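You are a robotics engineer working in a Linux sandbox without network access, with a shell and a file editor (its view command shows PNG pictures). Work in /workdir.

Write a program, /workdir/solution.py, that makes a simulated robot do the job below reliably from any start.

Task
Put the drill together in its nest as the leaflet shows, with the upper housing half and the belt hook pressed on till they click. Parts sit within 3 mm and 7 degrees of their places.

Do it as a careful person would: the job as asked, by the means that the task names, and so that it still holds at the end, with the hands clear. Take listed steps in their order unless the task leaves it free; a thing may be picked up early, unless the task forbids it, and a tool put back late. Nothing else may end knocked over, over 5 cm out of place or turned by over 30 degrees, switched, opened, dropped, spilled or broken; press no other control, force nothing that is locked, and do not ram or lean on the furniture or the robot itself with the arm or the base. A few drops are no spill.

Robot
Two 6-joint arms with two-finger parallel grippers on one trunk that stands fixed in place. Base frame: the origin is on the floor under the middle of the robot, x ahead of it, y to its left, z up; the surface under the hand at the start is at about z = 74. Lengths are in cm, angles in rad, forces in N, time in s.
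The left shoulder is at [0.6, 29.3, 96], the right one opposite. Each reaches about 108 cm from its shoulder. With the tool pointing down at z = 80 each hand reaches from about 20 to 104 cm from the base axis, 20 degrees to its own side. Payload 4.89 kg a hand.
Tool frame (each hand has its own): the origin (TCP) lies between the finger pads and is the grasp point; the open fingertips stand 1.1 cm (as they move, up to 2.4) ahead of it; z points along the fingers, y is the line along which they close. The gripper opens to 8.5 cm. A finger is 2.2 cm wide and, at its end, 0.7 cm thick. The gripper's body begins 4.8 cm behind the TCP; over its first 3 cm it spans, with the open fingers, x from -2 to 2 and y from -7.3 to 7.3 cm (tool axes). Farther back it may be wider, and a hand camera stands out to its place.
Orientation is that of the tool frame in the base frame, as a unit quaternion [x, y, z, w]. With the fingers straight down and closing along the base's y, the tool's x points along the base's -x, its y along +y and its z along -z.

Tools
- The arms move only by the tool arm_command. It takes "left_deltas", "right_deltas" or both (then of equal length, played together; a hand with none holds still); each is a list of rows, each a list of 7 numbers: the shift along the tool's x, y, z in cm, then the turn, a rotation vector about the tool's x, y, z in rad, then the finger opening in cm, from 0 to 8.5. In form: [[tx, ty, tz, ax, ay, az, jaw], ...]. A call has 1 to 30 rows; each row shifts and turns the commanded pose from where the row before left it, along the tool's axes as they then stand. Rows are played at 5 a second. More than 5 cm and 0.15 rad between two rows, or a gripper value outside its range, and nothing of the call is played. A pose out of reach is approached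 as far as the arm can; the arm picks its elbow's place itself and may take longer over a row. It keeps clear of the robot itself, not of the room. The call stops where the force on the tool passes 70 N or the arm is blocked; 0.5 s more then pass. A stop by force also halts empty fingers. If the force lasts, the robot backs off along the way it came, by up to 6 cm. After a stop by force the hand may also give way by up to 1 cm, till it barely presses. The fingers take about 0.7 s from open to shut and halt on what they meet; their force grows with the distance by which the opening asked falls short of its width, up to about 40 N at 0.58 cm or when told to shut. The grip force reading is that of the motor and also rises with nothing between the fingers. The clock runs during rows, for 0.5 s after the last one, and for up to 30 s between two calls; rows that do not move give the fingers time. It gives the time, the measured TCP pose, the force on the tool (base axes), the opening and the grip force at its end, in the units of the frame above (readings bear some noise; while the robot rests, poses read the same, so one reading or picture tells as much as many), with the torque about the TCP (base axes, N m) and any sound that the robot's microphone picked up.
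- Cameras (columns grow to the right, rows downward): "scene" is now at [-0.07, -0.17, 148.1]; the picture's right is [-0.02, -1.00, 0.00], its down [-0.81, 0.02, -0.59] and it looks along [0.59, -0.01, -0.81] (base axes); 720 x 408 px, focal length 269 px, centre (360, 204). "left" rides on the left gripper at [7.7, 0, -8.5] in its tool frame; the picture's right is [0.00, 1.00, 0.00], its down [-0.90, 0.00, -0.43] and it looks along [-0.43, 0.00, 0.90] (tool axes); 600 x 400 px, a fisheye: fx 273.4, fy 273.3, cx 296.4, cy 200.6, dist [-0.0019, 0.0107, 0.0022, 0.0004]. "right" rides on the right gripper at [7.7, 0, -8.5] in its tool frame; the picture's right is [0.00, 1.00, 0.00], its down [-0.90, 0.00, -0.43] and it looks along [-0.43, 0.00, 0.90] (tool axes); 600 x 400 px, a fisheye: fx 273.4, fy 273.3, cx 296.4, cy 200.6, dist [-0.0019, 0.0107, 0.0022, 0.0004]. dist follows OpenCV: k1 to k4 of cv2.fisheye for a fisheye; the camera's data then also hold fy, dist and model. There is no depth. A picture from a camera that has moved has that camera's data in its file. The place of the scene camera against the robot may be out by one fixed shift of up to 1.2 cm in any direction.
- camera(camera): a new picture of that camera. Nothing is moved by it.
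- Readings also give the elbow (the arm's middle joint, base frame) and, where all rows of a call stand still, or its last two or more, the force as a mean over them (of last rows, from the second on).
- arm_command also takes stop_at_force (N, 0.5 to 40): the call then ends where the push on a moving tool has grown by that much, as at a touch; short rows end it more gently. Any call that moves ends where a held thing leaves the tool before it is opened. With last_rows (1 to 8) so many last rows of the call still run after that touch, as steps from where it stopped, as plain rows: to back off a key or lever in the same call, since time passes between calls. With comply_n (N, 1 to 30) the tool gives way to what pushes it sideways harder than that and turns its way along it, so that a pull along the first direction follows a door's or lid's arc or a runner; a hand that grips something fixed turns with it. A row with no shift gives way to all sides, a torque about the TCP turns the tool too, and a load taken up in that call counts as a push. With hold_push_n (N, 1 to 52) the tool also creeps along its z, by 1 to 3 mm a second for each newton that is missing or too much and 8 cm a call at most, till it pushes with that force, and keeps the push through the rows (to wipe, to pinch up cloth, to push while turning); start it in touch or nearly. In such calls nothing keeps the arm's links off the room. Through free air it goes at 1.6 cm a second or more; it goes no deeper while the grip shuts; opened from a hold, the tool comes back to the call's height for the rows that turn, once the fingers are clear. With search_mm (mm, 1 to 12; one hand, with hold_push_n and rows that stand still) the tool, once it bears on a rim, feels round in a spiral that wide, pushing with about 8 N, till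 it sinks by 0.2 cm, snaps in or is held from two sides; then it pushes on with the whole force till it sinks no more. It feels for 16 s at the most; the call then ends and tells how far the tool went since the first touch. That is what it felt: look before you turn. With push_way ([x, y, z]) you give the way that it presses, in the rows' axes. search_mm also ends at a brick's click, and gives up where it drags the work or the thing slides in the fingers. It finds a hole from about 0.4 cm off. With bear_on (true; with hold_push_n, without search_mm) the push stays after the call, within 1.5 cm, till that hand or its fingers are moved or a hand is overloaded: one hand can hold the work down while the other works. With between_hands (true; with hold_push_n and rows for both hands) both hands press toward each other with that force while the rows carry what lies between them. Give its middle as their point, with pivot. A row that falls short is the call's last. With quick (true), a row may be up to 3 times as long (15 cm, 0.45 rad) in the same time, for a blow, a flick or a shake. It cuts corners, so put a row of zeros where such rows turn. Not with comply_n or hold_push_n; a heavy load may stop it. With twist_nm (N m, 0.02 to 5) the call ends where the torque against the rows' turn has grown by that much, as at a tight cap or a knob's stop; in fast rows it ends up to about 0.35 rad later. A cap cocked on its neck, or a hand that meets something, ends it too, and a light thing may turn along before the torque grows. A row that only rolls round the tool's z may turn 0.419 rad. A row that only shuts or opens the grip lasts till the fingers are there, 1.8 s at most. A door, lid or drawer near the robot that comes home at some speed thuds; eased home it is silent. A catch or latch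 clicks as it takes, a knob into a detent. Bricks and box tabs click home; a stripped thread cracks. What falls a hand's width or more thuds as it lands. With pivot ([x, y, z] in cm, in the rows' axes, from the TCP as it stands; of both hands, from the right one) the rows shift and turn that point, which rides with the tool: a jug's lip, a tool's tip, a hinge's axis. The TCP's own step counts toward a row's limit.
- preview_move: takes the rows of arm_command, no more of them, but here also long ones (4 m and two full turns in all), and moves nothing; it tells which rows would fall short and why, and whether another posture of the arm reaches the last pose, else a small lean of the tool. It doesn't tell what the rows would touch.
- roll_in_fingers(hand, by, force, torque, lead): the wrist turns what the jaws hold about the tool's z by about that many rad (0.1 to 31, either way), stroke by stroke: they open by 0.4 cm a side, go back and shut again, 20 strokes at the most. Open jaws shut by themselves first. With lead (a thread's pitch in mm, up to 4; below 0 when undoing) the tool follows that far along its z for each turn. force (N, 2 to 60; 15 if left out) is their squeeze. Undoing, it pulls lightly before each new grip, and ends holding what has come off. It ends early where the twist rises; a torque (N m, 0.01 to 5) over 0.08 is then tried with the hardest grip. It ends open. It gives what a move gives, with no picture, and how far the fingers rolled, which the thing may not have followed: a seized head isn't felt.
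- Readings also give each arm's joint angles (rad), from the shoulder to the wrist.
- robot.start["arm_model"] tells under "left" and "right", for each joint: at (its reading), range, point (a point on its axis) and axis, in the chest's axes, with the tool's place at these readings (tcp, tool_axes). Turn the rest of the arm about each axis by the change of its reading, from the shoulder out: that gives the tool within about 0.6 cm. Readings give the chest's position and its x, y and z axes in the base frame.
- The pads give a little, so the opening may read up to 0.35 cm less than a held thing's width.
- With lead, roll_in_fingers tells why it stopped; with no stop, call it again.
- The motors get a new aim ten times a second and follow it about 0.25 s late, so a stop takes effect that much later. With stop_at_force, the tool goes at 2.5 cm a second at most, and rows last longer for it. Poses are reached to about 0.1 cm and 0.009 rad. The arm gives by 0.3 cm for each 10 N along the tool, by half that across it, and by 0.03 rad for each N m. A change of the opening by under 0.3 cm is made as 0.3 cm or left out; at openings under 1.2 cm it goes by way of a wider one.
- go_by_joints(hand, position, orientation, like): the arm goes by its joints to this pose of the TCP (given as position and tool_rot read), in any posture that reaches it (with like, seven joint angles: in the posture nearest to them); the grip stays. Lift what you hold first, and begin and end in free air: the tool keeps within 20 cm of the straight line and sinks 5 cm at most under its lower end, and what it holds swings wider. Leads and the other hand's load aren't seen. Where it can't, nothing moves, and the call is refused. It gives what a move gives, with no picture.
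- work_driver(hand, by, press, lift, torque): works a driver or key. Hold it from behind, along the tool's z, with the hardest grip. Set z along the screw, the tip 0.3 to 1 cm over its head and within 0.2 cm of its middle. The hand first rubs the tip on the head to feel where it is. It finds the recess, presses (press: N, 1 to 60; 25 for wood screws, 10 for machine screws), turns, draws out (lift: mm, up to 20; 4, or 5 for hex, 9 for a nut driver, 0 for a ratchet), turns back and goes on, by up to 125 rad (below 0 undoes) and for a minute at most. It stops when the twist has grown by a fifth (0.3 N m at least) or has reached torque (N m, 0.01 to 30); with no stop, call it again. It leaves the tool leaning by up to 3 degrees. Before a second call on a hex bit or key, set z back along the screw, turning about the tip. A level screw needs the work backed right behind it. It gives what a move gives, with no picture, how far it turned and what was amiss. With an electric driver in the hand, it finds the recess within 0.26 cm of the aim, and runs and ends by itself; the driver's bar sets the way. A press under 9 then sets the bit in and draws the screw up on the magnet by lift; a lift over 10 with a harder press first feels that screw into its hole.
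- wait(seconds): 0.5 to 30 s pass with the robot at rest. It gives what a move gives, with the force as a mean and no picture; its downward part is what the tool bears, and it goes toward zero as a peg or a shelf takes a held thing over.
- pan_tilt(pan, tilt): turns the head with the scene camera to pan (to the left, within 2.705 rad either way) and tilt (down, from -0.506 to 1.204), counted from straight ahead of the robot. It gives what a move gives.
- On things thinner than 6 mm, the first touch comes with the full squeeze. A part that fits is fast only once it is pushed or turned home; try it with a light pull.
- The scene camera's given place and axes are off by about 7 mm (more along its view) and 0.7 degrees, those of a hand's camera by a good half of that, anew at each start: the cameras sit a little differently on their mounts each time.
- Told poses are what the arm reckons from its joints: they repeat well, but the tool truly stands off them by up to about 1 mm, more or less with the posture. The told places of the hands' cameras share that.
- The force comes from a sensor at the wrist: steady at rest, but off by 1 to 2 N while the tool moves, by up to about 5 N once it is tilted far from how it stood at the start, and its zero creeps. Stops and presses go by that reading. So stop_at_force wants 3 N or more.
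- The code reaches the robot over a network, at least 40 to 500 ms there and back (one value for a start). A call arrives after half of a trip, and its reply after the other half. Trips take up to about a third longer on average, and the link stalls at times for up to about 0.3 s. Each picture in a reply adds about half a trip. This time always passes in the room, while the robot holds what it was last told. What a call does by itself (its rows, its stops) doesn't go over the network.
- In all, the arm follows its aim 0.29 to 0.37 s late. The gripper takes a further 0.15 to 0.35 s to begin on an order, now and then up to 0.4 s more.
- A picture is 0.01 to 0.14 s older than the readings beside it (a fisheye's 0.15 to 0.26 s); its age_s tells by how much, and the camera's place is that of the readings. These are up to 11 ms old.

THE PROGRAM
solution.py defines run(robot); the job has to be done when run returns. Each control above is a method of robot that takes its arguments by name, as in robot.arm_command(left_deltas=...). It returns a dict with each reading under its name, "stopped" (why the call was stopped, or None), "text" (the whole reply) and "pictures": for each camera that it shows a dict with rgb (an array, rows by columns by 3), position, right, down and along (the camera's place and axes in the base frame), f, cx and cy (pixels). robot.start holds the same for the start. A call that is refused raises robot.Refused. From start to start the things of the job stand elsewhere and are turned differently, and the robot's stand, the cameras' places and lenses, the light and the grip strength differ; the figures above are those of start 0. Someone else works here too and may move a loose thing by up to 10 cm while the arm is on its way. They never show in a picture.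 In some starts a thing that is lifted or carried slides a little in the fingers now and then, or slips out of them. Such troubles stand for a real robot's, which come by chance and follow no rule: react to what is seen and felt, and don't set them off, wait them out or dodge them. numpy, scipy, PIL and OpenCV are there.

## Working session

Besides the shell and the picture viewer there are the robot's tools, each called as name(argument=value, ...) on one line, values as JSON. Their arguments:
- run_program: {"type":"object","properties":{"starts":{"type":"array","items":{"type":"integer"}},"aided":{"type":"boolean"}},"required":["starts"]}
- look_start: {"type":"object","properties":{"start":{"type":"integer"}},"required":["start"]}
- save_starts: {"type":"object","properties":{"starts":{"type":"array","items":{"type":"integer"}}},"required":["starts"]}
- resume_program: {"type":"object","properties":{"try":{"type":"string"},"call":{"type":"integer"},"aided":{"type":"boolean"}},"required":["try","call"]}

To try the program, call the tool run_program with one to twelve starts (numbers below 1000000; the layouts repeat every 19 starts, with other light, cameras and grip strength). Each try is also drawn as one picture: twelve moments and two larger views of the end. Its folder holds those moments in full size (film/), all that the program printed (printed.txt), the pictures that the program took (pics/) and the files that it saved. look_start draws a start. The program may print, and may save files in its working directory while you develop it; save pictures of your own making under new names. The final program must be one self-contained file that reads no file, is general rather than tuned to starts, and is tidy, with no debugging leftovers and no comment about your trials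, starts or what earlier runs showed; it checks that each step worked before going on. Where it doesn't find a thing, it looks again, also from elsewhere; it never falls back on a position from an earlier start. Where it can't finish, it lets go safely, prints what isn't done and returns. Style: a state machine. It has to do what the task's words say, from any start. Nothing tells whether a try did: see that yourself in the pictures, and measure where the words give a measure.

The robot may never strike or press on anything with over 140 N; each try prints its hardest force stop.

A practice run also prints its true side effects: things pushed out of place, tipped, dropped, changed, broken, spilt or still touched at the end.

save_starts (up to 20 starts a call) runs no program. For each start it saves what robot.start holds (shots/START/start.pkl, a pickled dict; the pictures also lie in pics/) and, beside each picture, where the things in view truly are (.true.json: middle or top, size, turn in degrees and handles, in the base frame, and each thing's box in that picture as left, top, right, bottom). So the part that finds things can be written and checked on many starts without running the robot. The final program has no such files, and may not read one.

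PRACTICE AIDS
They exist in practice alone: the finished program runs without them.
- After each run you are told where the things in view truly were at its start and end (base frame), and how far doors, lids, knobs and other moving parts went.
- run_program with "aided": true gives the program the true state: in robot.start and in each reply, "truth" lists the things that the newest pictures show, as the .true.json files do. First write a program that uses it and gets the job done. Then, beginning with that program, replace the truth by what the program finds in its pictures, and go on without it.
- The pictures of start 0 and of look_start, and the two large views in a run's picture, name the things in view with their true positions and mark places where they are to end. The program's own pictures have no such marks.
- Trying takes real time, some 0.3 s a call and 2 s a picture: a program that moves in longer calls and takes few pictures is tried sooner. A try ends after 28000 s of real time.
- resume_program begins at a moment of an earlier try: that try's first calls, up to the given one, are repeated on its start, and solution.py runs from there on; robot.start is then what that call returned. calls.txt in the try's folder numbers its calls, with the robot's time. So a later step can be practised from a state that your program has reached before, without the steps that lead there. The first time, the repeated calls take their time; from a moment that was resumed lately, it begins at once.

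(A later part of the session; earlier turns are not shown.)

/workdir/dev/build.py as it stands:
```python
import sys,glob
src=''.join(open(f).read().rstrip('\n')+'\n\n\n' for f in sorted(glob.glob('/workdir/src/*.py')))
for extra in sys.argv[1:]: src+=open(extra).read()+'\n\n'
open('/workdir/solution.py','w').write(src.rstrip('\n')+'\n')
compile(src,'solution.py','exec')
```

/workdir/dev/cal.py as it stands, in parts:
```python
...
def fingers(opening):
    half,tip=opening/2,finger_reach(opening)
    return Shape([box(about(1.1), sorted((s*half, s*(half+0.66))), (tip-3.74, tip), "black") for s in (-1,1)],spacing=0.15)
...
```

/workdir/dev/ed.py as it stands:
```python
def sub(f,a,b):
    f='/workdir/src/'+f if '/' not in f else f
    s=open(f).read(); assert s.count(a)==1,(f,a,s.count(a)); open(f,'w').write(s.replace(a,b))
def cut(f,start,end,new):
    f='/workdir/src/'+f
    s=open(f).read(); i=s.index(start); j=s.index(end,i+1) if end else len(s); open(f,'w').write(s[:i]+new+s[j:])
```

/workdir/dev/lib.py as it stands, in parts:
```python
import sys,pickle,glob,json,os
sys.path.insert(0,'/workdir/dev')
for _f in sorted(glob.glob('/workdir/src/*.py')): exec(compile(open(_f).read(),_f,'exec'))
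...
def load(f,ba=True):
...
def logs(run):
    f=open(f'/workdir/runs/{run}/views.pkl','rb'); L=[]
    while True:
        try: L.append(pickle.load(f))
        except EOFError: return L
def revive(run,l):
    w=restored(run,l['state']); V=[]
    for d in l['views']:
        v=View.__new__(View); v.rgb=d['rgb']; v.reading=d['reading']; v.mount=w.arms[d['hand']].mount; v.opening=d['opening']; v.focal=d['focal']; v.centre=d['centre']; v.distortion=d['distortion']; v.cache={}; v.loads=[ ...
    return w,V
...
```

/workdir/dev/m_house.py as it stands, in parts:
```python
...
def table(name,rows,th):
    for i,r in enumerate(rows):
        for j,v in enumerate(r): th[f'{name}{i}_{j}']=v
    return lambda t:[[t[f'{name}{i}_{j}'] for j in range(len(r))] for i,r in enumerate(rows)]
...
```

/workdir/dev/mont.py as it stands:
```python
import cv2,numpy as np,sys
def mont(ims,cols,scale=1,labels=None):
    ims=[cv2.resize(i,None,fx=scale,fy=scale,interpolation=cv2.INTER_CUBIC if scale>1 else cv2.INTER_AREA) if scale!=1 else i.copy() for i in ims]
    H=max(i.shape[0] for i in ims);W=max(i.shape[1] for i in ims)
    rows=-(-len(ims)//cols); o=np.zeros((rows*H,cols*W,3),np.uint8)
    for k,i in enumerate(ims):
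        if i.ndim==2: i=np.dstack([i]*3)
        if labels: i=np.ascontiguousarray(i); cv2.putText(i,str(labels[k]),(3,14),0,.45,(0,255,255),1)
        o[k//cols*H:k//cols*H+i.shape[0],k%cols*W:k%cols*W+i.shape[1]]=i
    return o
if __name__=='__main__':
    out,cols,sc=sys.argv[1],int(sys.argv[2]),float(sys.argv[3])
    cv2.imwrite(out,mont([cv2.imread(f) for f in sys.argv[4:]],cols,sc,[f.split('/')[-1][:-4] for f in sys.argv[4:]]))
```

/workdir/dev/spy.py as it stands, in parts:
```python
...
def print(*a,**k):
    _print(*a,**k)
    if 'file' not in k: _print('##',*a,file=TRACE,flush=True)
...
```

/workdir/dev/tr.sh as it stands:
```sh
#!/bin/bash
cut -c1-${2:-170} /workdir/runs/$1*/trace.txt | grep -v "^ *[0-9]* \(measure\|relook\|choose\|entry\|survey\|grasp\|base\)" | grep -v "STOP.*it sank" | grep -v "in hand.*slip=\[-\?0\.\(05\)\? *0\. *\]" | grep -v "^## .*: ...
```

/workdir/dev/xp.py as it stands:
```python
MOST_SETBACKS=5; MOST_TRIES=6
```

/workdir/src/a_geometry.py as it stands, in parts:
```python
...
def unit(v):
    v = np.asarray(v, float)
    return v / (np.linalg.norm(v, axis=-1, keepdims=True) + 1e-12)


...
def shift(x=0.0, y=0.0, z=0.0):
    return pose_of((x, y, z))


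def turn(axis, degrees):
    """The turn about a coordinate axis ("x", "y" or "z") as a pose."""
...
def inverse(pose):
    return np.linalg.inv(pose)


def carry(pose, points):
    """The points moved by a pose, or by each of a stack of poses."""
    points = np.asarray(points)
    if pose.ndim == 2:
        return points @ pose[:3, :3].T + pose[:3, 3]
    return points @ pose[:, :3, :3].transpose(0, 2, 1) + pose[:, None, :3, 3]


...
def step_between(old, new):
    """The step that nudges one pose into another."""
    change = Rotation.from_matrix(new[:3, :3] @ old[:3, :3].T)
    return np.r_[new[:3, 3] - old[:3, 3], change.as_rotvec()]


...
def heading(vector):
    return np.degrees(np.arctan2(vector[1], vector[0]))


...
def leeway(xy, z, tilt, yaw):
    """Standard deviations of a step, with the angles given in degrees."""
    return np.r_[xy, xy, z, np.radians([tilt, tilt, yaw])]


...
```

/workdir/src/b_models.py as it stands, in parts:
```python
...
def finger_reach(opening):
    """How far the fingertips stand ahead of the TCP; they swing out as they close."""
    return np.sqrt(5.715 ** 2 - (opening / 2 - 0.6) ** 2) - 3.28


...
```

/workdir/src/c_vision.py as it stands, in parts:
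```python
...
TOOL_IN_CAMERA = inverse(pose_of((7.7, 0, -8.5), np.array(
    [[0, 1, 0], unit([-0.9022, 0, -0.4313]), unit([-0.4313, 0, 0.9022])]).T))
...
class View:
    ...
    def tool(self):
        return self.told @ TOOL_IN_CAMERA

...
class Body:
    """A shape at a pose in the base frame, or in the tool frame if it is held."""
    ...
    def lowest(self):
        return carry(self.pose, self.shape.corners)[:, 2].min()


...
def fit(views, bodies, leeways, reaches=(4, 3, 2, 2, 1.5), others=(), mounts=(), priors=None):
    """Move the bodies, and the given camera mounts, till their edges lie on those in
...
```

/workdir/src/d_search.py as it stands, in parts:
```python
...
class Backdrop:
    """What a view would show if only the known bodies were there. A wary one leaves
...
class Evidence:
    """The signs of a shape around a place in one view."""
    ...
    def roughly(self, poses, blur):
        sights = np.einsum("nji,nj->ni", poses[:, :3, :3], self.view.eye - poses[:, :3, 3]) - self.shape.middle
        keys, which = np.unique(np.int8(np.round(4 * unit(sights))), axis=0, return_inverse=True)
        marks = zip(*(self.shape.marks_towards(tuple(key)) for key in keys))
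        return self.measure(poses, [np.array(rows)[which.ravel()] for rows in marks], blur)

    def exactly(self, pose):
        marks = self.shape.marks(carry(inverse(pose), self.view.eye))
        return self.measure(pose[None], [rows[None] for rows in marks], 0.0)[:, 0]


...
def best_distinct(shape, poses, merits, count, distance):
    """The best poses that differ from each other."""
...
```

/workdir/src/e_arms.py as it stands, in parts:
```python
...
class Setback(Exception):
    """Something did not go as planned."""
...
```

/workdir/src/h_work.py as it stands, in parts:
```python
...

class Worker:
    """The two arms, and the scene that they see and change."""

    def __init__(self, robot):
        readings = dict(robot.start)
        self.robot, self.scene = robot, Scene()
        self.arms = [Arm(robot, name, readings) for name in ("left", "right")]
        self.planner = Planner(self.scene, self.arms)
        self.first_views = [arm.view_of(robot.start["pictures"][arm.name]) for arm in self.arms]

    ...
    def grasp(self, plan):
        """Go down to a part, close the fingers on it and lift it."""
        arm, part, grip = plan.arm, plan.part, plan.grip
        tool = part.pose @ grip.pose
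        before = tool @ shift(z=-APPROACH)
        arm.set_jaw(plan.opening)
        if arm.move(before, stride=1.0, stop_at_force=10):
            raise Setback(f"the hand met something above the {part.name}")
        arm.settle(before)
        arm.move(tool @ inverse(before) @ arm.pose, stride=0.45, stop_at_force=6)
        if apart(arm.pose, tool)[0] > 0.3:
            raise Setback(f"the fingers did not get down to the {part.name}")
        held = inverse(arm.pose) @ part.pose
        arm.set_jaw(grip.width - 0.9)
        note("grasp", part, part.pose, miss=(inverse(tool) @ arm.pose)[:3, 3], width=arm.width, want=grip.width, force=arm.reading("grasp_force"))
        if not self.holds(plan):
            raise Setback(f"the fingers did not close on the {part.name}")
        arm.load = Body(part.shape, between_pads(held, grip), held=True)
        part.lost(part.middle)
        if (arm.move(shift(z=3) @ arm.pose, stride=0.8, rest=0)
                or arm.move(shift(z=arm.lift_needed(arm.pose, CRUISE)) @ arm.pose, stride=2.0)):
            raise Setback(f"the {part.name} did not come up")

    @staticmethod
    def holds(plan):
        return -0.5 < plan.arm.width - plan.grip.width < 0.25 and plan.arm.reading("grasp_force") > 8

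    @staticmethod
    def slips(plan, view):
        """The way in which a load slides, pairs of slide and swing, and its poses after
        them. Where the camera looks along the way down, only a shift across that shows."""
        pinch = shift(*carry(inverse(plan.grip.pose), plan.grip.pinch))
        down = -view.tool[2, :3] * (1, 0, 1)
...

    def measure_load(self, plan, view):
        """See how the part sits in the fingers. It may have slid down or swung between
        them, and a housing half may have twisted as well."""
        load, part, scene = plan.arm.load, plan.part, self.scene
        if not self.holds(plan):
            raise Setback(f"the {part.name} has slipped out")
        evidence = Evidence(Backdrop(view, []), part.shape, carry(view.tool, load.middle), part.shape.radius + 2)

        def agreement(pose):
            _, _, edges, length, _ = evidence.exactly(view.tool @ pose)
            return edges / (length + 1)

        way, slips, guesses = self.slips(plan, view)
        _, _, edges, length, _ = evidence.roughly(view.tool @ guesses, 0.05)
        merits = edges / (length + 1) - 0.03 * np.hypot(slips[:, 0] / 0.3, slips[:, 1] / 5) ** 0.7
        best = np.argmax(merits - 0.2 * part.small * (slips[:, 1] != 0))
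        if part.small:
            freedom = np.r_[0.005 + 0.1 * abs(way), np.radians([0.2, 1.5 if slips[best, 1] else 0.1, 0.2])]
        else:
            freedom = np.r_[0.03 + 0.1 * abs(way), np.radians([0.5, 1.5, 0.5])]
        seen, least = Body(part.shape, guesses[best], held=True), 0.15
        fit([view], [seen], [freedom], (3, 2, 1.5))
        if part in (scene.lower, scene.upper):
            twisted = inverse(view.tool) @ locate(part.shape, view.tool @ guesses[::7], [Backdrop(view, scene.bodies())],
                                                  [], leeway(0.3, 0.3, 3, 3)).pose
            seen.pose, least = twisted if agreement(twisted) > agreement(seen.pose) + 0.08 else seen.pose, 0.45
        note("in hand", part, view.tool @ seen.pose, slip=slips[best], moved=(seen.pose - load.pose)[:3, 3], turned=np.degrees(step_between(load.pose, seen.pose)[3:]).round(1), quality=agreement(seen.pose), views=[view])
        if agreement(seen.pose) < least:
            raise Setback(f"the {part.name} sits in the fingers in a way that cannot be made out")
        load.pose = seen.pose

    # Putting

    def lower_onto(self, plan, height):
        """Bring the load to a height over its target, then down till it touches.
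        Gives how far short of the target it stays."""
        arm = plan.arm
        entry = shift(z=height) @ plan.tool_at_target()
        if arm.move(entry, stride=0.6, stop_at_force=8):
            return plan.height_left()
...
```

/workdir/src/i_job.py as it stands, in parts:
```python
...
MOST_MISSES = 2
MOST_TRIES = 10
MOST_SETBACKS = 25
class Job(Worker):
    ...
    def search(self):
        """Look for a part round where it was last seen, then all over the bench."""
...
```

```bash
cd /workdir; dev/tr.sh 025_start31 200 | grep -v "seat.*angle=[01]\.\|touch.*left=-\?0\.[01]"; echo; dev/tr.sh 025_start20 200 | grep -v "seat.*angle=[01]\.\|touch.*left=-\?0\.[01]"; grep -n "gear\|STOP" runs/025_start20/trace.txt | cut -c1-200;  grep -n "speed" runs/025_start31/trace.txt | cut -c1-200
```

```text
 86 in hand drive slip=[0.25 0.  ] moved=[-0.04 -0.    0.3 ] turned=[-0. -1. -0.] quality=0.47 | e-t[-0.08 -0.19 -0.23] t85
 88 in hand drive slip=[-0.25 -2.  ] moved=[-0.01  0.01 -0.16] turned=[-0.  -1.5  0.3] quality=0.52 | e-t[-0.09  0.15 -0.02] t85
 91 touch drive left=-0.39 stopped=False force=[ 0.   0.  -5.9]
## TAKE: the fingers did not close on the speed trigger
   STOP 140 stopped in row 4 (right hand): the held thing left the tool; the commanded pose is now the measured one
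## TAKE: the speed trigger did not come up
223 in hand termina slip=[0.2 0. ] moved=[-0.   -0.    0.15] turned=[-0. -0. -0.] quality=0.61 | e-t[-0.14 -0.04 -0.11] t1
229 touch termina left=0.66 stopped=True force=[ 0.2 -0.7 -0.1]
   NEW 230 {'the right tool went since the first touch': [-0.24, -0.1, 0.02]}
230 search termina off=[-0.16 -0.12 -0.12] | right joints allow a turn about the tool's z of: [4.014, -1.92] the right tool went since the first touch: [-0.24, -0.1, 0.02] stopped in row 2 (right hand
280 in hand lamp slip=[-0.1  0. ] moved=[ 0.   -0.   -0.11] turned=[-0. -0. -0.] quality=0.60 | e-t[-0.11 -0.08  0.03] t0
308 in hand gear slip=[0.2 0. ] moved=[-0.04 -0.    0.21] turned=[ 0.  0. -0.] quality=0.64 | e-t[-0.04 -0.02 -0.26] t177
361 in hand reversi slip=[-0.3  0. ] moved=[-0.    0.   -0.29] turned=[-0.  0.  0.] quality=0.43 | e-t[-0.21 -0.11  0.28] t1
363 touch reversi left=0.20 stopped=True force=[0.3 0.  1.8]
375 seat termina off=[ 0.03 -0.04  0.03] angle=2.36 q=0.66 q2=0.66 | e-t[-0.1  -0.04  0.03] t0
394 in hand upper slip=[0.15 2.  ] moved=[0.01 0.   0.2 ] turned=[-0.   1.9  0. ] quality=0.67 | e-t[-0.09 -0.08 -0.16] t0
399 in hand upper slip=[ 0.05 -2.  ] moved=[-0.46 -0.05  0.39] turned=[-1.8 -2.5  2.9] quality=0.51 | e-t[ 0.28 -0.1  -0.43] t1
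403 touch upper left=0.92 stopped=True force=[0.1 2.1 1.5]
408 in hand upper slip=[-0.4 -4. ] moved=[ 0.32 -0.05 -0.65] turned=[ 2.  -7.1  0.3] quality=0.72 | e-t[-0.05 -0.03 -0.12] t7
410 prepress upper
   NEW 412 {'heard': 'snap'}
412 pressed upper left=-0.06 clicked=True
441 touch belt left=0.32 stopped=True force=[0.1 1.8 0.3]
441 prepress belt
   NEW 442 {'heard': 'snap'}
442 pressed belt left=0.02 clicked=True
## The drill is put together.
PROF survey=[8, 31, 18, 8] inspect=[80, 212, 73, 32] take=[28, 268, 155, 18] set_aside=[1, 59, 28, 3] put_in=[5, 222, 97, 13] check=[1, 91, 40, 20] recover=[0, 8, 6, 0] search=[6, 44, 17, 8] look_insi

106 in hand drive slip=[0.1 0. ] moved=[-0.02 -0.01  0.04] turned=[0.  0.8 0.2] quality=0.54 | e-t[ 0.25 -0.09 -0.12] t3
108 in hand drive slip=[-0. -6.] moved=[-0.   -0.02  0.23] turned=[ 0.  -5.6 -0. ] quality=0.57 | e-t[0.01 0.2  0.05] t5
111 touch drive left=-0.29 stopped=False force=[ 0.9 -0.8 -5.4]
135 in hand speed slip=[0.2 0. ] moved=[0.   0.   0.22] turned=[-0. -0.  0.] quality=0.49 | e-t[ 0.   -0.04  0.04] t5
192 in hand termina slip=[-0.15  0.  ] moved=[ 0.17 -0.   -0.06] turned=[-0. -0.  0.] quality=0.62 | e-t[ 0.12 -0.13  0.33] t180
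195 touch termina left=0.38 stopped=True force=[-1.1 -2.5  2.5]
   STOP 269 stopped in row 21 (right hand): the held thing left the tool; the commanded pose is now the measured one
## SET_ASIDE: the right arm did not arrive: stopped in row 21 (right hand): the held thing left the tool; the commanded pose is now the measured one
   STOP 324 stopped in row 5 (left hand): the held thing left the tool; the commanded pose is now the measured one
## TAKE: the gear selector did not come up
## Not done: gear selector, reversing bar, upper housing half, belt hook.
PROF survey=[8, 31, 18, 8] inspect=[79, 169, 57, 26] take=[33, 241, 130, 15] set_aside=[2, 101, 51, 5] put_in=[3, 116, 57, 6] check=[1, 55, 24, 12] recover=[0, 9, 6, 0] search=[5, 51, 18, 8] finish=[0
5: 18 survey gear quality=0.98 merits=[5.24] | e-t[ 0.   -0.   -0.04] t90
70:179 measure gear quality=1.04 share=1.00 | e-t[-0.04 -0.06 -0.04] t90
96:255 choose gear
97:259 measure gear quality=1.05 share=1.00 | e-t[-0.1  -0.04 -0.03] t90
98:261 relook gear distance=0.04 angle=0.56 quality=0.75 share=1.00 | e-t[-0.06 -0.05 -0.03] t90
99:266 grasp gear miss=[-0.02  0.01 -0.02] width=2.41 want=2.35 force=27.90
100:   STOP 269 stopped in row 21 (right hand): the held thing left the tool; the commanded pose is now the measured one
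102:272 choose gear
103:281 measure gear quality=0.95 share=1.00 | e-t[-0.07 -0.05 -0.05] t90
104:281 choose gear
105:286 measure gear quality=0.93 share=1.00 | e-t[-0.06 -0.09 -0.05] t90
106:288 relook gear distance=0.19 angle=0.86 quality=0.83 share=1.00 | e-t[-0.05  0.1  -0.05] t90
107:295 grasp gear miss=[ 0.03  0.02 -0.01] width=2.41 want=2.35 force=28.70
108:299 in hand gear slip=[-0.  0.] moved=[ 0.   -0.    0.02] turned=[ 0. -0. -0.] quality=0.63 | e-t[ 0.12 -0.17 -0.01] t3
109:303 entry gear miss=[ 0.06 -0.02  0.02]
110:304 touch gear left=-0.00 stopped=True force=[ 0.9 -1.4  1.2]
111:308 choose gear
112:312 measure gear quality=0.97 share=1.00 | e-t[-0.04 -0.04 -0.04] t0
113:314 relook gear distance=0.09 angle=0.10 quality=1.01 share=1.00 | e-t[ 0.03 -0.09 -0.04] t0
114:322 grasp gear miss=[-0.05  0.01  0.03] width=2.41 want=2.35 force=26.70
115:   STOP 324 stopped in row 5 (left hand): the held thing left the tool; the commanded pose is now the measured one
116:## TAKE: the gear selector did not come up
117:327 choose gear
118:336 measure gear quality=1.07 share=1.00 | e-t[-0.01 -0.05  0.05] t130
119:336 choose gear
120:342 measure gear quality=1.04 share=1.00 | e-t[ 0.01 -0.08  0.07] t130
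121:344 relook gear distance=0.16 angle=0.03 quality=0.98 share=1.00 | e-t[ 0.09 -0.21  0.07] t130
122:349 grasp gear miss=[-0.03 -0.01  0.12] width=2.41 want=2.35 force=26.60
123:353 in hand gear slip=[-0.05  0.  ] moved=[-0.   -0.   -0.12] turned=[-0. -0.  0.] quality=0.55 | e-t[-0.01 -0.02  0.07] t177
124:356 entry gear miss=[-0.04  0.01 -0.  ]
125:357 touch gear left=0.09 stopped=True force=[ 1.4 -0.3  1.6]
126:361 choose gear
127:## Not done: gear selector, reversing bar, upper housing half, belt hook.
6: 18 survey speed quality=0.86 merits=[9.17 3.38] | e-t[ 0.03 -0.07  0.05] t0
40: 99 choose speed
41:103 measure speed quality=1.02 share=1.00 | e-t[-0.06 -0.07  0.05] t0
42:105 relook speed distance=0.01 angle=0.23 quality=1.00 share=1.00 | e-t[-0.07 -0.07  0.05] t0
43:112 grasp speed miss=[-0.05  0.04  0.03] width=1.81 want=2.64 force=0.10
44:## TAKE: the fingers did not close on the speed trigger
45:115 choose speed
46:120 measure speed quality=-0.47 share=1.00 | e-t[-7.52  6.61  2.18] t0
47:120 choose speed
48:128 measure speed quality=0.98 share=1.00 | e-t[-0.08 -0.01  0.05] t0
49:128 choose speed
50:132 measure speed quality=1.00 share=1.00 | e-t[-0.07  0.01  0.05] t0
51:134 relook speed distance=0.00 angle=0.33 quality=0.99 share=1.00 | e-t[-0.07  0.    0.05] t0
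52:139 grasp speed miss=[0.02 0.03 0.01] width=2.67 want=2.64 force=28.50
54:## TAKE: the speed trigger did not come up
55:143 choose speed
56:152 measure speed quality=0.98 share=1.00 | e-t[-0.1   0.01  0.05] t0
57:152 choose speed
58:156 measure speed quality=1.00 share=1.00 | e-t[-0.08  0.    0.05] t0
59:158 relook speed distance=0.02 angle=0.21 quality=0.98 share=1.00 | e-t[-0.1   0.02  0.05] t0
60:164 grasp speed miss=[-0.02 -0.01  0.03] width=2.73 want=2.64 force=28.20
61:168 in hand speed slip=[-0.  0.] moved=[-0.    0.   -0.02] turned=[0. 0. 0.] quality=0.67 | e-t[-0.13  0.01  0.06] t1
63:169 entry speed miss=[0.   0.   0.08]
64:170 touch speed left=0.08 stopped=True force=[ 0.4 -0.5  1. ]
65:178 seat speed off=[-0.    0.02  0.01] angle=1.28 q=0.67 q2=0.67 | e-t[-0.05 -0.03  0.03] t0
66:## speed trigger: in place
137:375 seat speed off=[-0.    0.02  0.03] angle=0.84 q=0.69 q2=0.69 | e-t[-0.15 -0.01  0.04] t0
```

```bash
cd /workdir; export OMP_NUM_THREADS=1 OPENBLAS_NUM_THREADS=1; cat > dev/t25.py <<'EOF'
from lib import *
import time
for run,ns in (('025_start31',(394,399,408)),('024_start55',(305,)),('022_start30',(309,313))):
  for l in logs(run):
    if l['tag']=='in hand' and l['n'] in ns:
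        w,V=revive(run,l); v=V[0]; p=w.plan.part; g=w.plan.grip; t=l['truth'][p.name]; a=w.plan.arm
        if run<'025': a.load.pose=inverse(v.tool)@l['pose']
        ev=Evidence(Backdrop(v,[]),p.shape,carry(v.tool,a.load.middle),p.shape.radius+2)
        q=lambda x:(lambda r:r[2]/(r[3]+1))(ev.exactly(v.tool@x))
        f=lambda x:f"{(carry(v.tool@x,p.shape.middle)-t['centre']).round(2)} y{(heading((v.tool@x)[:3,0])-t['yaw']+180)%360-180:.1f} t{np.degrees(np.arccos((v.tool@x)[2,2].clip(-1,1))):.1f} q{q(x):.2f}"
        print(run,l['n'],'T',t['tilt'],'w',v.opening,'prior',f(a.load.pose))
        way,slips,G=w.slips(w.plan,v)
        pinch=shift(*carry(inverse(g.pose),g.pinch))
        t0=time.time()
        G3=np.concatenate([pinch@turn('z',b)@inverse(pinch)@G[::2] for b in np.arange(-6,6.1,1)])
        _,_,e,ln,_=np.concatenate([ev.roughly(v.tool@G3[i:i+1500],0.07) for i in range(0,len(G3),1500)],1)
        for x in best_distinct(p.shape,G3,e/(ln+1),4,0.5):
            b=Body(p.shape,x,True); fit([v],[b],[leeway(.1,.1,1.5,1.5)],(6,4,3,2,2,1.5)); print('    ',f(x),'->',f(b.pose))
        print('   ',round(time.time()-t0,1))
EOF
python dev/t25.py
```

```text
025_start31 394 T 0 w 4.29 prior [-0.03 -0.09  0.03] y0.4 t0.1 q0.63
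     [-0.09 -0.08 -0.18] y0.4 t1.9 q0.67 -> [-0.13 -0.08 -0.07] y0.4 t0.2 q0.76
     [-0.05 -0.12 -0.07] y1.4 t0.1 q0.48 -> [-0.13 -0.08 -0.06] y0.4 t0.3 q0.76
     [-0.01 -0.07  0.13] y-0.6 t0.1 q0.41 -> [-0.13 -0.07 -0.04] y0.3 t0.3 q0.74
     [ 0.01 -0.13  0.14] y1.4 t2.1 q0.40 -> [-0.13 -0.08 -0.04] y0.4 t0.3 q0.75
    0.6
025_start31 399 T 1 w 4.21 prior [-0.05  0.09 -0.05] y2.7 t0.3 q0.13
     [-0.12  0.01  0.05] y-0.3 t0.4 q0.59 -> [-0.05  0.01 -0.05] y-0.1 t0.6 q0.70
     [-0.07  0.   -0.26] y-0.3 t2.3 q0.51 -> [-0.06  0.   -0.13] y-0.1 t0.3 q0.67
     [-0.12 -0.05  0.04] y-2.3 t2.3 q0.29 -> [-0.05  0.01 -0.05] y-0.1 t0.4 q0.70
     [-0.17 -0.04  0.25] y-2.3 t0.4 q0.29 -> [-0.1   0.02  0.02] y-0.2 t0.7 q0.66
    0.6
025_start31 408 T 7 w 4.21 prior [ 0.52 -0.18 -0.73] y-0.3 t0.1 q0.25
     [ 0.46 -0.19 -0.31] y-1.2 t2.0 q0.33 -> [ 0.45 -0.15 -0.28] y-1.0 t2.9 q0.39
     [ 0.17 -0.15  0.12] y-2.1 t14.1 q0.32 -> [ 0.13 -0.08  0.18] y-1.3 t13.1 q0.44
     [ 0.11 -0.13  0.23] y-2.2 t16.1 q0.33 -> [ 0.08 -0.07  0.27] y-1.6 t15.4 q0.40
     [ 0.38 -0.17 -0.26] y-1.1 t6.0 q0.36 -> [ 0.21 -0.09 -0.19] y-0.6 t6.2 q0.54
    0.6
024_start55 305 T 1 w 4.14 prior [0.14 0.05 0.33] y2.8 t0.1 q0.21
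     [ 0.12 -0.05  0.02] y-0.2 t2.0 q0.66 -> [ 0.14 -0.07 -0.03] y0.0 t1.5 q0.74
     [ 0.14 -0.09 -0.1 ] y-1.2 t4.0 q0.39 -> [ 0.13 -0.07 -0.06] y0.0 t2.1 q0.72
     [ 0.07 -0.1   0.22] y-2.2 t2.0 q0.33 -> [ 0.14 -0.07  0.01] y-0.0 t1.7 q0.72
     [ 0.07 -0.03  0.33] y-0.2 t0.1 q0.44 -> [ 0.14 -0.07  0.02] y0.0 t1.5 q0.72
    0.6
022_start30 309 T 0 w 4.26 prior [-0.02 -0.28  0.13] y0.0 t0.3 q0.16
     [ 0.07 -0.4  -0.71] y-3.1 t6.3 q0.34 -> [ 0.08 -0.34 -0.74] y-2.1 t5.3 q0.40
     [ 0.04 -0.36 -0.4 ] y-2.0 t4.3 q0.37 -> [ 0.05 -0.21 -0.32] y-0.9 t3.7 q0.63
     [ 0.04 -0.3  -0.38] y-0.0 t2.3 q0.35 -> [ 0.08 -0.19 -0.13] y-0.5 t0.9 q0.73
     [-0.01 -0.35 -0.18] y-2.0 t2.3 q0.35 -> [ 0.09 -0.19 -0.07] y-0.5 t0.6 q0.76
    0.6
022_start30 313 T 2 w 4.26 prior [-0.05 -0.22 -0.37] y0.1 t0.3 q0.33
     [-0.06 -0.28 -0.38] y-1.9 t2.3 q0.35 -> [-0.05 -0.13 -0.29] y-0.6 t1.2 q0.61
     [-0.05 -0.32 -0.8 ] y-2.9 t4.3 q0.31 -> [-0.12 -0.25 -0.71] y-2.4 t4.5 q0.38
     [-0.1  -0.27 -0.17] y-1.9 t0.4 q0.33 -> [-0.01 -0.11 -0.06] y-0.4 t1.9 q0.74
     [-0.01 -0.33 -1.01] y-3.0 t6.3 q0.28 -> [-0.09 -0.29 -0.97] y-2.9 t6.3 q0.35
    0.6
```

```bash
cd /workdir; python - <<'EOF'
import sys; sys.path.insert(0,'/workdir/dev')
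from ed import *
cut('h_work.py','    @staticmethod\n    def slips(','    # Putting','''    def measure_load(self, plan, view):
        """See how the part sits in the fingers."""
        load, part = plan.arm.load, plan.part
        if not self.holds(plan):
            raise Setback(f"the {part.name} has slipped out")
        slip = Slip(load, plan.grip, view)
        pose, twists = slip.plain(), part in (self.scene.lower, self.scene.upper)
        if twists:
            pose = max([pose, *slip.twisted()], key=lambda p: slip.agreement(p) + 0.06 * (p is pose))
        note("in hand", part, view.tool @ pose, moved=(pose - load.pose)[:3, 3], turned=np.degrees(step_between(load.pose, pose)[3:]).round(1), quality=slip.agreement(pose), views=[view])
        if slip.agreement(pose) < (0.4 if twists else 0.15):
            raise Setback(f"the {part.name} sits in the fingers in a way that cannot be made out")
        load.pose = pose

''')
sub('h_work.py','''class Worker:
''','''class Slip:
    """What a view tells of how a load has slid down or swung between the fingers. Where
    the camera looks along the way down, only a shift across its sight shows."""

    def __init__(self, load, grip, view):
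        self.view, self.shape = view, load.shape
        self.evidence = Evidence(Backdrop(view, []), load.shape, carry(view.tool, load.middle), load.shape.radius + 2)
        self.pinch = shift(*carry(inverse(grip.pose), grip.pinch))
        down = -view.tool[2, :3] * (1, 0, 1)
        across = np.cross((0, 1, 0), unit((self.pinch - inverse(TOOL_IN_CAMERA))[:3, 3]))
        self.way = down if abs(down @ across) > 0.35 else across
        depth = 2 * (finger_reach(grip.width) - self.pinch[2, 3])
        self.slides, self.swings = np.array(list(itertools.product(
            np.arange(-0.4, depth + 0.2, 0.05), range(-60, 61, 2)))).T
        self.guesses = np.array([shift(*slide * self.way) @ self.about_pinch("y", swing)
                                 for slide, swing in zip(self.slides, self.swings)]) @ load.pose

    def about_pinch(self, axis, degrees):
        return self.pinch @ turn(axis, degrees) @ inverse(self.pinch)

    def agreement(self, pose):
        _, _, edges, length, _ = self.evidence.exactly(self.view.tool @ pose)
        return edges / (length + 1)

    def rough_agreement(self, poses):
        _, _, edges, length, _ = self.evidence.roughly(self.view.tool @ poses, 0.05)
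        return edges / (length + 1)

    def fitted(self, pose, freedom, reaches):
        body = Body(self.shape, pose, held=True)
        fit([self.view], [body], [freedom], reaches)
        return body.pose

    def plain(self):
        """The likeliest pose that is still square to the pads."""
        small, way = self.shape.radius < 5, abs(self.way)
        best = np.argmax(self.rough_agreement(self.guesses) - 0.2 * small * (self.swings != 0)
                         - 0.03 * np.hypot(self.slides / 0.3, self.swings / 5) ** 0.7)
        freedom = np.r_[0.03 + 0.1 * way, np.radians([0.5, 1.5, 0.5])]
        if small:
            freedom = np.r_[0.005 + 0.1 * way, np.radians([0.2, 1.5 if self.swings[best] else 0.1, 0.2])]
        return self.fitted(self.guesses[best], freedom, (3, 2, 1.5))

    def twisted(self):
        """Likely poses of a rounded load, which can twist as it slides."""
        stacks = [self.about_pinch("z", twist) @ self.guesses[::2] for twist in range(-6, 7)]
        merits = np.concatenate([self.rough_agreement(stack) for stack in stacks])
        poses = best_distinct(self.shape, np.concatenate(stacks), merits, 6, 0.5)
        for reaches in ((6, 5, 4, 3, 2), (4, 3, 2, 1.5)):
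            poses = [self.fitted(pose, leeway(0.1, 0.1, 1.5, 1.5), reaches) for pose in poses]
        return poses


class Worker:
''')
sub('h_work.py','''        """Go down to a part, close the fingers on it and lift it."""
        arm, part, grip = plan.arm, plan.part, plan.grip
        tool = part.pose @ grip.pose
''','''        """Go down to a part, close the fingers on it and lift it. A low part that is
        only to be set aside is taken right down at the table."""
        arm, part, grip = plan.arm, plan.part, plan.grip
        room = carry(part.pose, grip.tips)[:, 2].min() - part.lowest()
        tool = shift(z=0.03 - room if 0 < room < 0.3 and part.small and not plan.final else 0) @ part.pose @ grip.pose
''')
sub('i_job.py','MOST_TRIES = 10','MOST_TRIES = 20')
EOF
echo "MOST_SETBACKS=8; MOST_TRIES=12" > dev/xp.py; sed -i 's/grep -v "in hand.*slip=[^|]*|/grep -v "in hand.*moved=\\[ *-\\?0\\.\\(0.\\)\\? *-\\?0\\.\\(0.\\)\\? *-\\?0\\.\\(0.\\|1.\\)\\? *\\] turned=\\[ *-\\?0\\..\\? *-\\?0\\..\\? *-\\?0\\..\\? *\\]" |/' dev/tr.sh
cat > dev/tr.sh <<'EOF'
#!/usr/bin/env python
import sys,glob,re
W=int(sys.argv[2]) if len(sys.argv)>2 else 170
def vec(l,k):
    m=re.search(k+r'=?\[([^\]]*)\]',l); return [abs(float(x)) for x in m.group(1).split()] if m else [0]
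def num(l,k): return float(re.search(k+r'=(\S+)',l).group(1))
for f in sorted(glob.glob(f'/workdir/runs/{sys.argv[1]}*/trace.txt')):
    print(f.split('/')[-2])
    for l in open(f):
        l=l.rstrip(); t=l.split()[1] if len(l.split())>1 else ''
        if t in('choose','entry','grasp','prepress') or 'it sank' in l and 'STOP' in l or l.endswith(': in place') or l.startswith('   NEW') : continue
        if t in('measure','survey','relook') and num(l,'quality')>.55 and max(vec(l,'e-t'))<.3: continue
        if t=='base' and max(vec(l,'moved'))<.15: continue
        if t=='in' and max(vec(l,'moved'))<.15 and max(vec(l,'turned'))<2 and max(vec(l,'e-t'))<.22: continue
        if t=='seat' and num(l,'angle')<3 and max(vec(l,'off'))<.17 and num(l,'q2')>.35: continue
        if t=='touch' and (abs(num(l,'left'))<.2 or 'drive' in l and num(l,'left')<0): continue
        if t=='search': l=l.split('|')[0]
        if l.startswith('PROF'): continue
        print(l.replace('; the commanded pose is now the measured one','')[:W])
EOF
export OMP_NUM_THREADS=1 OPENBLAS_NUM_THREADS=1; cat > dev/t24.py <<'EOF'
from lib import *
import lib
def note(tag,part,pose,views=None,**k): print(run,l['n'],part.name[:5],{a:np.round(b,2) for a,b in k.items()},(carry(pose,part.shape.middle)-l['truth'][part.name]['centre']).round(2),round(heading(pose[:3,0]),1),l['truth'][part.name]['yaw'],l['truth'][part.name]['tilt'])
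lib.note=note
for run in ('025_start31','024_start55'):
  for l in logs(run):
    if l['tag']=='in hand' and ('hous' in l['name'] or 'gear' in l['name']):
        w,V=revive(run,l); a=w.plan.arm; w.holds=lambda p:True
        if run<'025': a.load.pose=inverse(V[0].tool)@l['pose']
        w.measure_load(w.plan,V[0])
EOF
python dev/t24.py | cut -c1-200
```

```text
025_start31 56 lower {'moved': array([-0.02,  0.  ,  0.05]), 'turned': array([-0. , -0. ,  0.2]), 'quality': np.float32(0.63)} [-0.19 -0.06  0.  ] -60.1 -60.0 3
025_start31 58 lower {'moved': array([-0.  , -0.  ,  0.01]), 'turned': array([-0., -0., -0.]), 'quality': np.float32(0.65)} [-0.09 -0.02  0.03] -90.0 -90.0 0
025_start31 308 gear  {'moved': array([-0.04, -0.  ,  0.21]), 'turned': array([ 0.,  0., -0.]), 'quality': np.float32(0.64)} [-0.04 -0.02 -0.26] -44.7 -44.0 177
025_start31 333 gear  {'moved': array([ 0.  , -0.  ,  0.01]), 'turned': array([-0., -0.,  0.]), 'quality': np.float32(0.82)} [-0.02  0.03 -0.07] -90.4 90.0 179
025_start31 394 upper {'moved': array([-0.11,  0.01,  0.1 ]), 'turned': array([-0.2, -0.2, -0.1]), 'quality': np.float32(0.75)} [-0.13 -0.07 -0.06] 90.4 90.0 0
025_start31 399 upper {'moved': array([-0.05, -0.12,  0.02]), 'turned': array([ 0.8, -0.8,  2.8]), 'quality': np.float32(0.71)} [-0.04  0.01 -0.07] -93.1 -93.0 1
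025_start31 408 upper {'moved': array([ 0.15, -0.07, -0.63]), 'turned': array([ 2.5, -4.5,  0.5]), 'quality': np.float32(0.56)} [ 0.22 -0.07 -0.12] -90.7 -90.0 7
024_start55 35 lower {'moved': array([-0.01, -0.02,  0.03]), 'turned': array([-0.1, -0.1, -0. ]), 'quality': np.float32(0.7)} [ 0.07 -0.04  0.06] 132.2 132.0 3
024_start55 37 lower {'moved': array([ 0.01, -0.  ,  0.02]), 'turned': array([-0., -0., -0.]), 'quality': np.float32(0.65)} [-0.05 -0.02  0.03] -90.1 -90.0 0
024_start55 205 gear  {'moved': array([-0.03, -0.  , -0.04]), 'turned': array([ 0.,  0., -0.]), 'quality': np.float32(0.6)} [ 0.06 -0.   -0.03] -89.7 -90.0 4
024_start55 232 gear  {'moved': array([-0.  ,  0.  , -0.08]), 'turned': array([-0., -0.,  0.]), 'quality': np.float32(0.77)} [ 0.09 -0.05 -0.07] -90.0 -90.0 0
024_start55 301 upper {'moved': array([-0.04, -0.02,  0.07]), 'turned': array([-0.3,  0.3,  0.1]), 'quality': np.float32(0.78)} [-0.05 -0.   -0.04] 59.6 60.0 0
024_start55 305 upper {'moved': array([ 0.03, -0.13,  0.36]), 'turned': array([0.3, 1.4, 2.8]), 'quality': np.float32(0.74)} [ 0.14 -0.07 -0.02] -93.0 -93.0 1
024_start55 379 upper {'moved': array([-0.02, -0.01, -0.09]), 'turned': array([-0.1,  0.6, -0.1]), 'quality': np.float32(0.77)} [ 0.12 -0.08 -0.05] -91.5 -91.0 4
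024_start55 381 upper {'moved': array([-0.01,  0.  ,  0.01]), 'turned': array([-0.1, -0. , -0.1]), 'quality': np.float32(0.77)} [ 0.02 -0.18 -0.13] -179.6 -180.0 0
```

```bash
cd /workdir; python dev/build.py dev/spy.py dev/xp.py
```

```text
(no output)
```

run_program(starts=[23,32,34], aided=true)

```text
start 23: the program ran to its end; ended at 853 s after 377 calls; force stops 0; side effects: none; picture: runs/026_start23/film.png
truly, at the start (base frame, cm): lower housing half middle [73.9, 13.9, 75.9], turned -88.0 degrees; drive unit middle [64.4, -11.1, 76.7], turned 154.0 degrees; speed trigger middle [66.7, -31.4, 75.1], turned 128.0 degrees; motor controller middle [80.3, -4.9, 75.7], turned 105.0 degrees; terminal block middle [71.2, -51.6, 75.4], turned -163.0 degrees; lamp module middle [79.1, 3.6, 75.7], turned -37.0 degrees; gear selector middle [88.2, -32.0, 75.5], turned -162.0 degrees; reversing bar middle [71.5, -43.5, 77.4], turned -90.0 degrees; upper housing half middle [92.4, 40.8, 76.3], turned 5.0 degrees; belt hook middle [88.1, 24.9, 74.7], turned 88.0 degrees
truly, at the end (base frame, cm): lower housing half middle [79.9, -1.3, 77.1], turned -90.0 degrees; drive unit middle [86.8, -6.6, 78.8], turned -90.0 degrees; speed trigger middle [81.6, -1.6, 78.8], turned -89.0 degrees; terminal block middle [71.2, -0.7, 78.8], turned -90.0 degrees; upper housing half middle [79.8, -1.3, 81.1], turned -90.0 degrees; belt hook middle [73.2, -1.3, 83.5], turned -90.0 degrees
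lower housing half: in place
drive unit: in place
speed trigger: in place
motor controller: in place
terminal block: in place
lamp module: in place
gear selector: in place
reversing bar: in place
upper housing half: in place
belt hook: in place
The drill is put together.

start 32: the program ran to its end; ended at 1195 s after 500 calls; force stops 0; side effects: none; picture: runs/026_start32/film.png
truly, at the start (base frame, cm): lower housing half middle [64.4, 18.0, 76.3], turned -90.0 degrees; drive unit middle [64.5, -15.3, 77.3], turned -36.0 degrees; speed trigger middle [78.8, 2.2, 75.3], turned -84.0 degrees; motor controller middle [52.2, -12.1, 75.4], turned 99.0 degrees; terminal block middle [60.0, -45.6, 76.0], turned -82.0 degrees; lamp module middle [68.3, -2.8, 75.7], turned -124.0 degrees; gear selector middle [41.2, -37.0, 74.9], turned 177.0 degrees; reversing bar middle [56.5, -43.5, 77.4], turned -90.0 degrees; upper housing half middle [48.6, 37.9, 76.3], turned 138.0 degrees; belt hook middle [42.8, 11.3, 74.7], turned 143.0 degrees
truly, at the end (base frame, cm): lower housing half middle [64.9, -1.2, 77.1], turned -90.0 degrees; drive unit middle [71.8, -6.5, 78.7], turned -90.0 degrees; speed trigger middle [66.7, -1.6, 78.8], turned -90.0 degrees; terminal block middle [56.3, -0.6, 78.8], turned 90.0 degrees; reversing bar middle [68.9, -0.8, 78.8], turned -90.0 degrees; upper housing half middle [64.8, -1.2, 81.1], turned -90.0 degrees; belt hook middle [58.2, -1.2, 83.5], turned -90.0 degrees
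lower housing half: in place
drive unit: in place
speed trigger: in place
motor controller: in place
terminal block: in place
lamp module: in place
gear selector: in place
reversing bar: in place
TAKE: the fingers did not close on the gear selector
TAKE: the fingers did not close on the gear selector
TAKE: the fingers did not close on the gear selector
gear selector: in place
upper housing half: in place
belt hook: in place
The drill is put together.

start 34: the program ran to its end; ended at 1142 s after 471 calls; force stops 0; side effects: none; picture: runs/026_start34/film.png
truly, at the start (base frame, cm): lower housing half middle [62.1, 17.4, 75.9], turned 90.0 degrees; drive unit middle [64.8, -15.6, 76.9], turned 32.0 degrees; speed trigger middle [50.5, -20.1, 75.5], turned 100.0 degrees; motor controller middle [45.7, -3.5, 75.0], turned -28.0 degrees; terminal block middle [49.9, -44.6, 74.6], turned 139.0 degrees; lamp module middle [65.4, -2.3, 75.7], turned 35.0 degrees; gear selector middle [67.5, -30.8, 75.5], turned 120.0 degrees; reversing bar middle [51.5, -38.5, 77.4], turned -90.0 degrees; upper housing half middle [69.3, 37.8, 76.3], turned -99.0 degrees; belt hook middle [47.9, 28.5, 74.7], turned 152.0 degrees; leaflet middle [89.0, 0.7, 87.3], turned -86.0 degrees
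truly, at the end (base frame, cm): lower housing half middle [59.9, 3.8, 77.1], turned -90.0 degrees; drive unit middle [66.8, -1.5, 78.7], turned -90.0 degrees; speed trigger middle [61.6, 3.4, 78.8], turned -90.0 degrees; terminal block middle [51.3, 4.3, 78.8], turned -90.0 degrees; reversing bar middle [63.9, 4.2, 78.8], turned -90.0 degrees; upper housing half middle [59.8, 3.8, 81.1], turned -90.0 degrees; belt hook middle [53.1, 3.8, 83.5], turned -90.0 degrees
SET_ASIDE: there is no room to put the drive unit down
lower housing half: in place
drive unit: in place
speed trigger: in place
motor controller: in place
terminal block: in place
lamp module: in place
gear selector: in place
reversing bar: in place
upper housing half: in place
belt hook: in place
The drill is put together.
```

```bash
cd /workdir; dev/tr.sh 026 180; grep "gear" runs/026_start32/trace.txt | tail -42 | cut -c1-150
```

```text
026_start23
 18 survey motor quality=0.43 merits=[5.39 0.3 ] | e-t[-0.14 -0.05 -0.03] t0
 49 relook lamp distance=0.00 angle=0.00 quality=-0.30 share=1.00 | e-t[4.43 3.5  0.02] t0
311 seat lamp off=[-0.03  0.01  0.02] angle=0.40 q=0.35 q2=0.35 | e-t[-0.08 -0.06  0.02] t0
311 seat gear off=[-0.    0.13  0.17] angle=14.27 q=0.40 q2=0.51 | e-t[0.05 0.02 0.17] t0
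331 in hand upper moved=[ 0.   -0.    0.24] turned=[0.  2.1 0.1] quality=0.66 | e-t[-0.05  0.03 -0.2 ] t0
341 pressed upper left=-0.12 clicked=True
368 pressed belt left=-0.07 clicked=True
## The drill is put together.
026_start32
 18 survey reversi quality=0.54 merits=[1.84] | e-t[-0.03 -0.   -0.04] t0
 18 survey motor quality=0.53 merits=[7.07 4.61] | e-t[-0.08  0.02 -0.06] t18
 88 in hand lower moved=[-0.01  0.01  0.03] turned=[ 0.1 -0.2 -0.3] quality=0.66 | e-t[-0.26  0.03  0.03] t0
 90 in hand lower moved=[ 0.02 -0.14 -0.25] turned=[-0.1  1.3  3.1] quality=0.64 | e-t[-0.18  0.    0.07] t1
 94 touch lower left=-0.47 stopped=True force=[-0.2 -0.5  0.9]
171 in hand speed moved=[-0.11  0.    0.07] turned=[-0. -0.  0.] quality=0.60 | e-t[-0.05  0.26 -0.02] t0
250 in hand termina moved=[ 0.   -0.    0.27] turned=[-0. -0. -0.] quality=0.61 | e-t[-0.02 -0.08 -0.1 ] t0
353 seat gear off=[-0.03  0.11  0.06] angle=12.24 q=0.43 q2=0.56 | e-t[0.05 0.03 0.06] t0
357 seat gear off=[ 0.06  0.04 -0.  ] angle=9.83 q=0.46 q2=0.57 | e-t[ 0.03 -0.04  0.  ] t0
## TAKE: the fingers did not close on the gear selector
## TAKE: the fingers did not close on the gear selector
## TAKE: the fingers did not close on the gear selector
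423 in hand gear moved=[0.11 0.   0.11] turned=[ 0.  10.5 -0. ] quality=0.82 | e-t[-0.03 -0.02 -0.06] t12
455 in hand upper moved=[ 0.01 -0.    0.16] turned=[0.  1.4 0.1] quality=0.70 | e-t[-0.04  0.02 -0.14] t0
463 pressed upper left=-0.07 clicked=True
490 touch belt left=0.33 stopped=True force=[ 0.8 -0.1  0.2]
491 pressed belt left=0.01 clicked=True
## The drill is put together.
026_start34
 18 survey reversi quality=0.34 merits=[1.82 1.62] | e-t[-4.77 35.58 -2.17] t0
 61 in hand drive moved=[0.06 0.02 1.06] turned=[ 0.  14.1  0.1] quality=0.59 | e-t[-0.07 -0.02  0.01] t14
 63 in hand drive moved=[0.73 0.01 1.67] turned=[ 0.1 25.6  0.2] quality=0.52 | e-t[ 0.01  0.02 -0.01] t25
## SET_ASIDE: there is no room to put the drive unit down
 91 touch lamp left=0.23 stopped=True force=[-0.2  0.   0.7]
144 in hand drive moved=[-0.03  0.02  0.07] turned=[-0.  -0.2  0.2] quality=0.52 | e-t[-0.01 -0.29  0.05] t11
146 in hand drive moved=[-0.01  0.01  0.01] turned=[-0.   0.2 -0. ] quality=0.46 | e-t[0.   0.24 0.09] t11
434 pressed upper left=0.01 clicked=True
462 pressed belt left=-0.06 clicked=True
## The drill is put together.
 18 survey gear quality=0.93 merits=[3.52] | e-t[ 0.03 -0.   -0.04] t0
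290 choose gear
294 measure gear quality=0.96 share=1.00 | e-t[-0.06  0.03 -0.05] t0
296 relook gear distance=0.06 angle=0.10 quality=1.04 share=1.00 | e-t[-0.02  0.07 -0.05] t0
301 grasp gear miss=[ 0.    0.05 -0.02] width=2.40 want=2.35 force=32.60
305 in hand gear moved=[0.   0.   0.02] turned=[-0. -0.  0.] quality=0.72 | e-t[-0.03 -0.03 -0.11] t2
310 entry gear miss=[-0.04  0.06 -0.02]
311 touch gear left=-0.07 stopped=True force=[-0.4  0.4  1.9]
319 seat gear off=[-0.   -0.02 -0.09] angle=0.45 q=0.58 q2=0.58 | e-t[-0.05  0.02 -0.09] t0
## gear selector: in place
353 seat gear off=[-0.03  0.11  0.06] angle=12.24 q=0.43 q2=0.56 | e-t[0.05 0.03 0.06] t0
357 seat gear off=[ 0.06  0.04 -0.  ] angle=9.83 q=0.46 q2=0.57 | e-t[ 0.03 -0.04  0.  ] t0
357 choose gear
361 measure gear quality=0.60 share=0.85 | e-t[-0.08  0.02  0.25] t0
363 relook gear distance=0.14 angle=0.28 quality=0.67 share=0.79 | e-t[-0.22  0.01  0.25] t0
368 grasp gear miss=[-0.01 -0.04 -0.08] width=1.43 want=2.35 force=0.00
## TAKE: the fingers did not close on the gear selector
371 choose gear
376 measure gear quality=0.56 share=0.86 | e-t[-0.05 -0.01  0.25] t0
378 relook gear distance=0.19 angle=0.32 quality=0.59 share=0.71 | e-t[-0.24  0.02  0.25] t0
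386 grasp gear miss=[ 0.    0.03 -0.02] width=1.52 want=2.35 force=0.00
## TAKE: the fingers did not close on the gear selector
389 choose gear
394 measure gear quality=0.56 share=0.86 | e-t[-0.02 -0.02  0.26] t0
396 relook gear distance=0.18 angle=0.51 quality=0.67 share=0.76 | e-t[-0.2   0.02  0.26] t0
403 grasp gear miss=[ 0.03 -0.03 -0.06] width=1.43 want=2.35 force=0.60
## TAKE: the fingers did not close on the gear selector
406 choose gear
411 measure gear quality=0.56 share=0.99 | e-t[ 0.12 -0.03  0.03] t0
413 relook gear distance=0.03 angle=1.32 quality=0.91 share=0.61 | e-t[ 0.1  -0.01  0.03] t0
419 grasp gear miss=[0.   0.01 0.06] width=2.40 want=2.35 force=40.70
423 in hand gear moved=[0.11 0.   0.11] turned=[ 0.  10.5 -0. ] quality=0.82 | e-t[-0.03 -0.02 -0.06] t12
424 entry gear miss=[-0.01 -0.01  0.01]
425 touch gear left=-0.06 stopped=True force=[-0.3 -0.5  3. ]
433 seat gear off=[-0.   -0.04 -0.08] angle=0.76 q=0.60 q2=0.60 | e-t[-0.06 -0.05 -0.08] t0
## gear selector: in place
437 seat gear off=[-0.03 -0.06  0.  ] angle=0.40 q=0.45 q2=0.45 | e-t[-0.13 -0.03  0.01] t0
```

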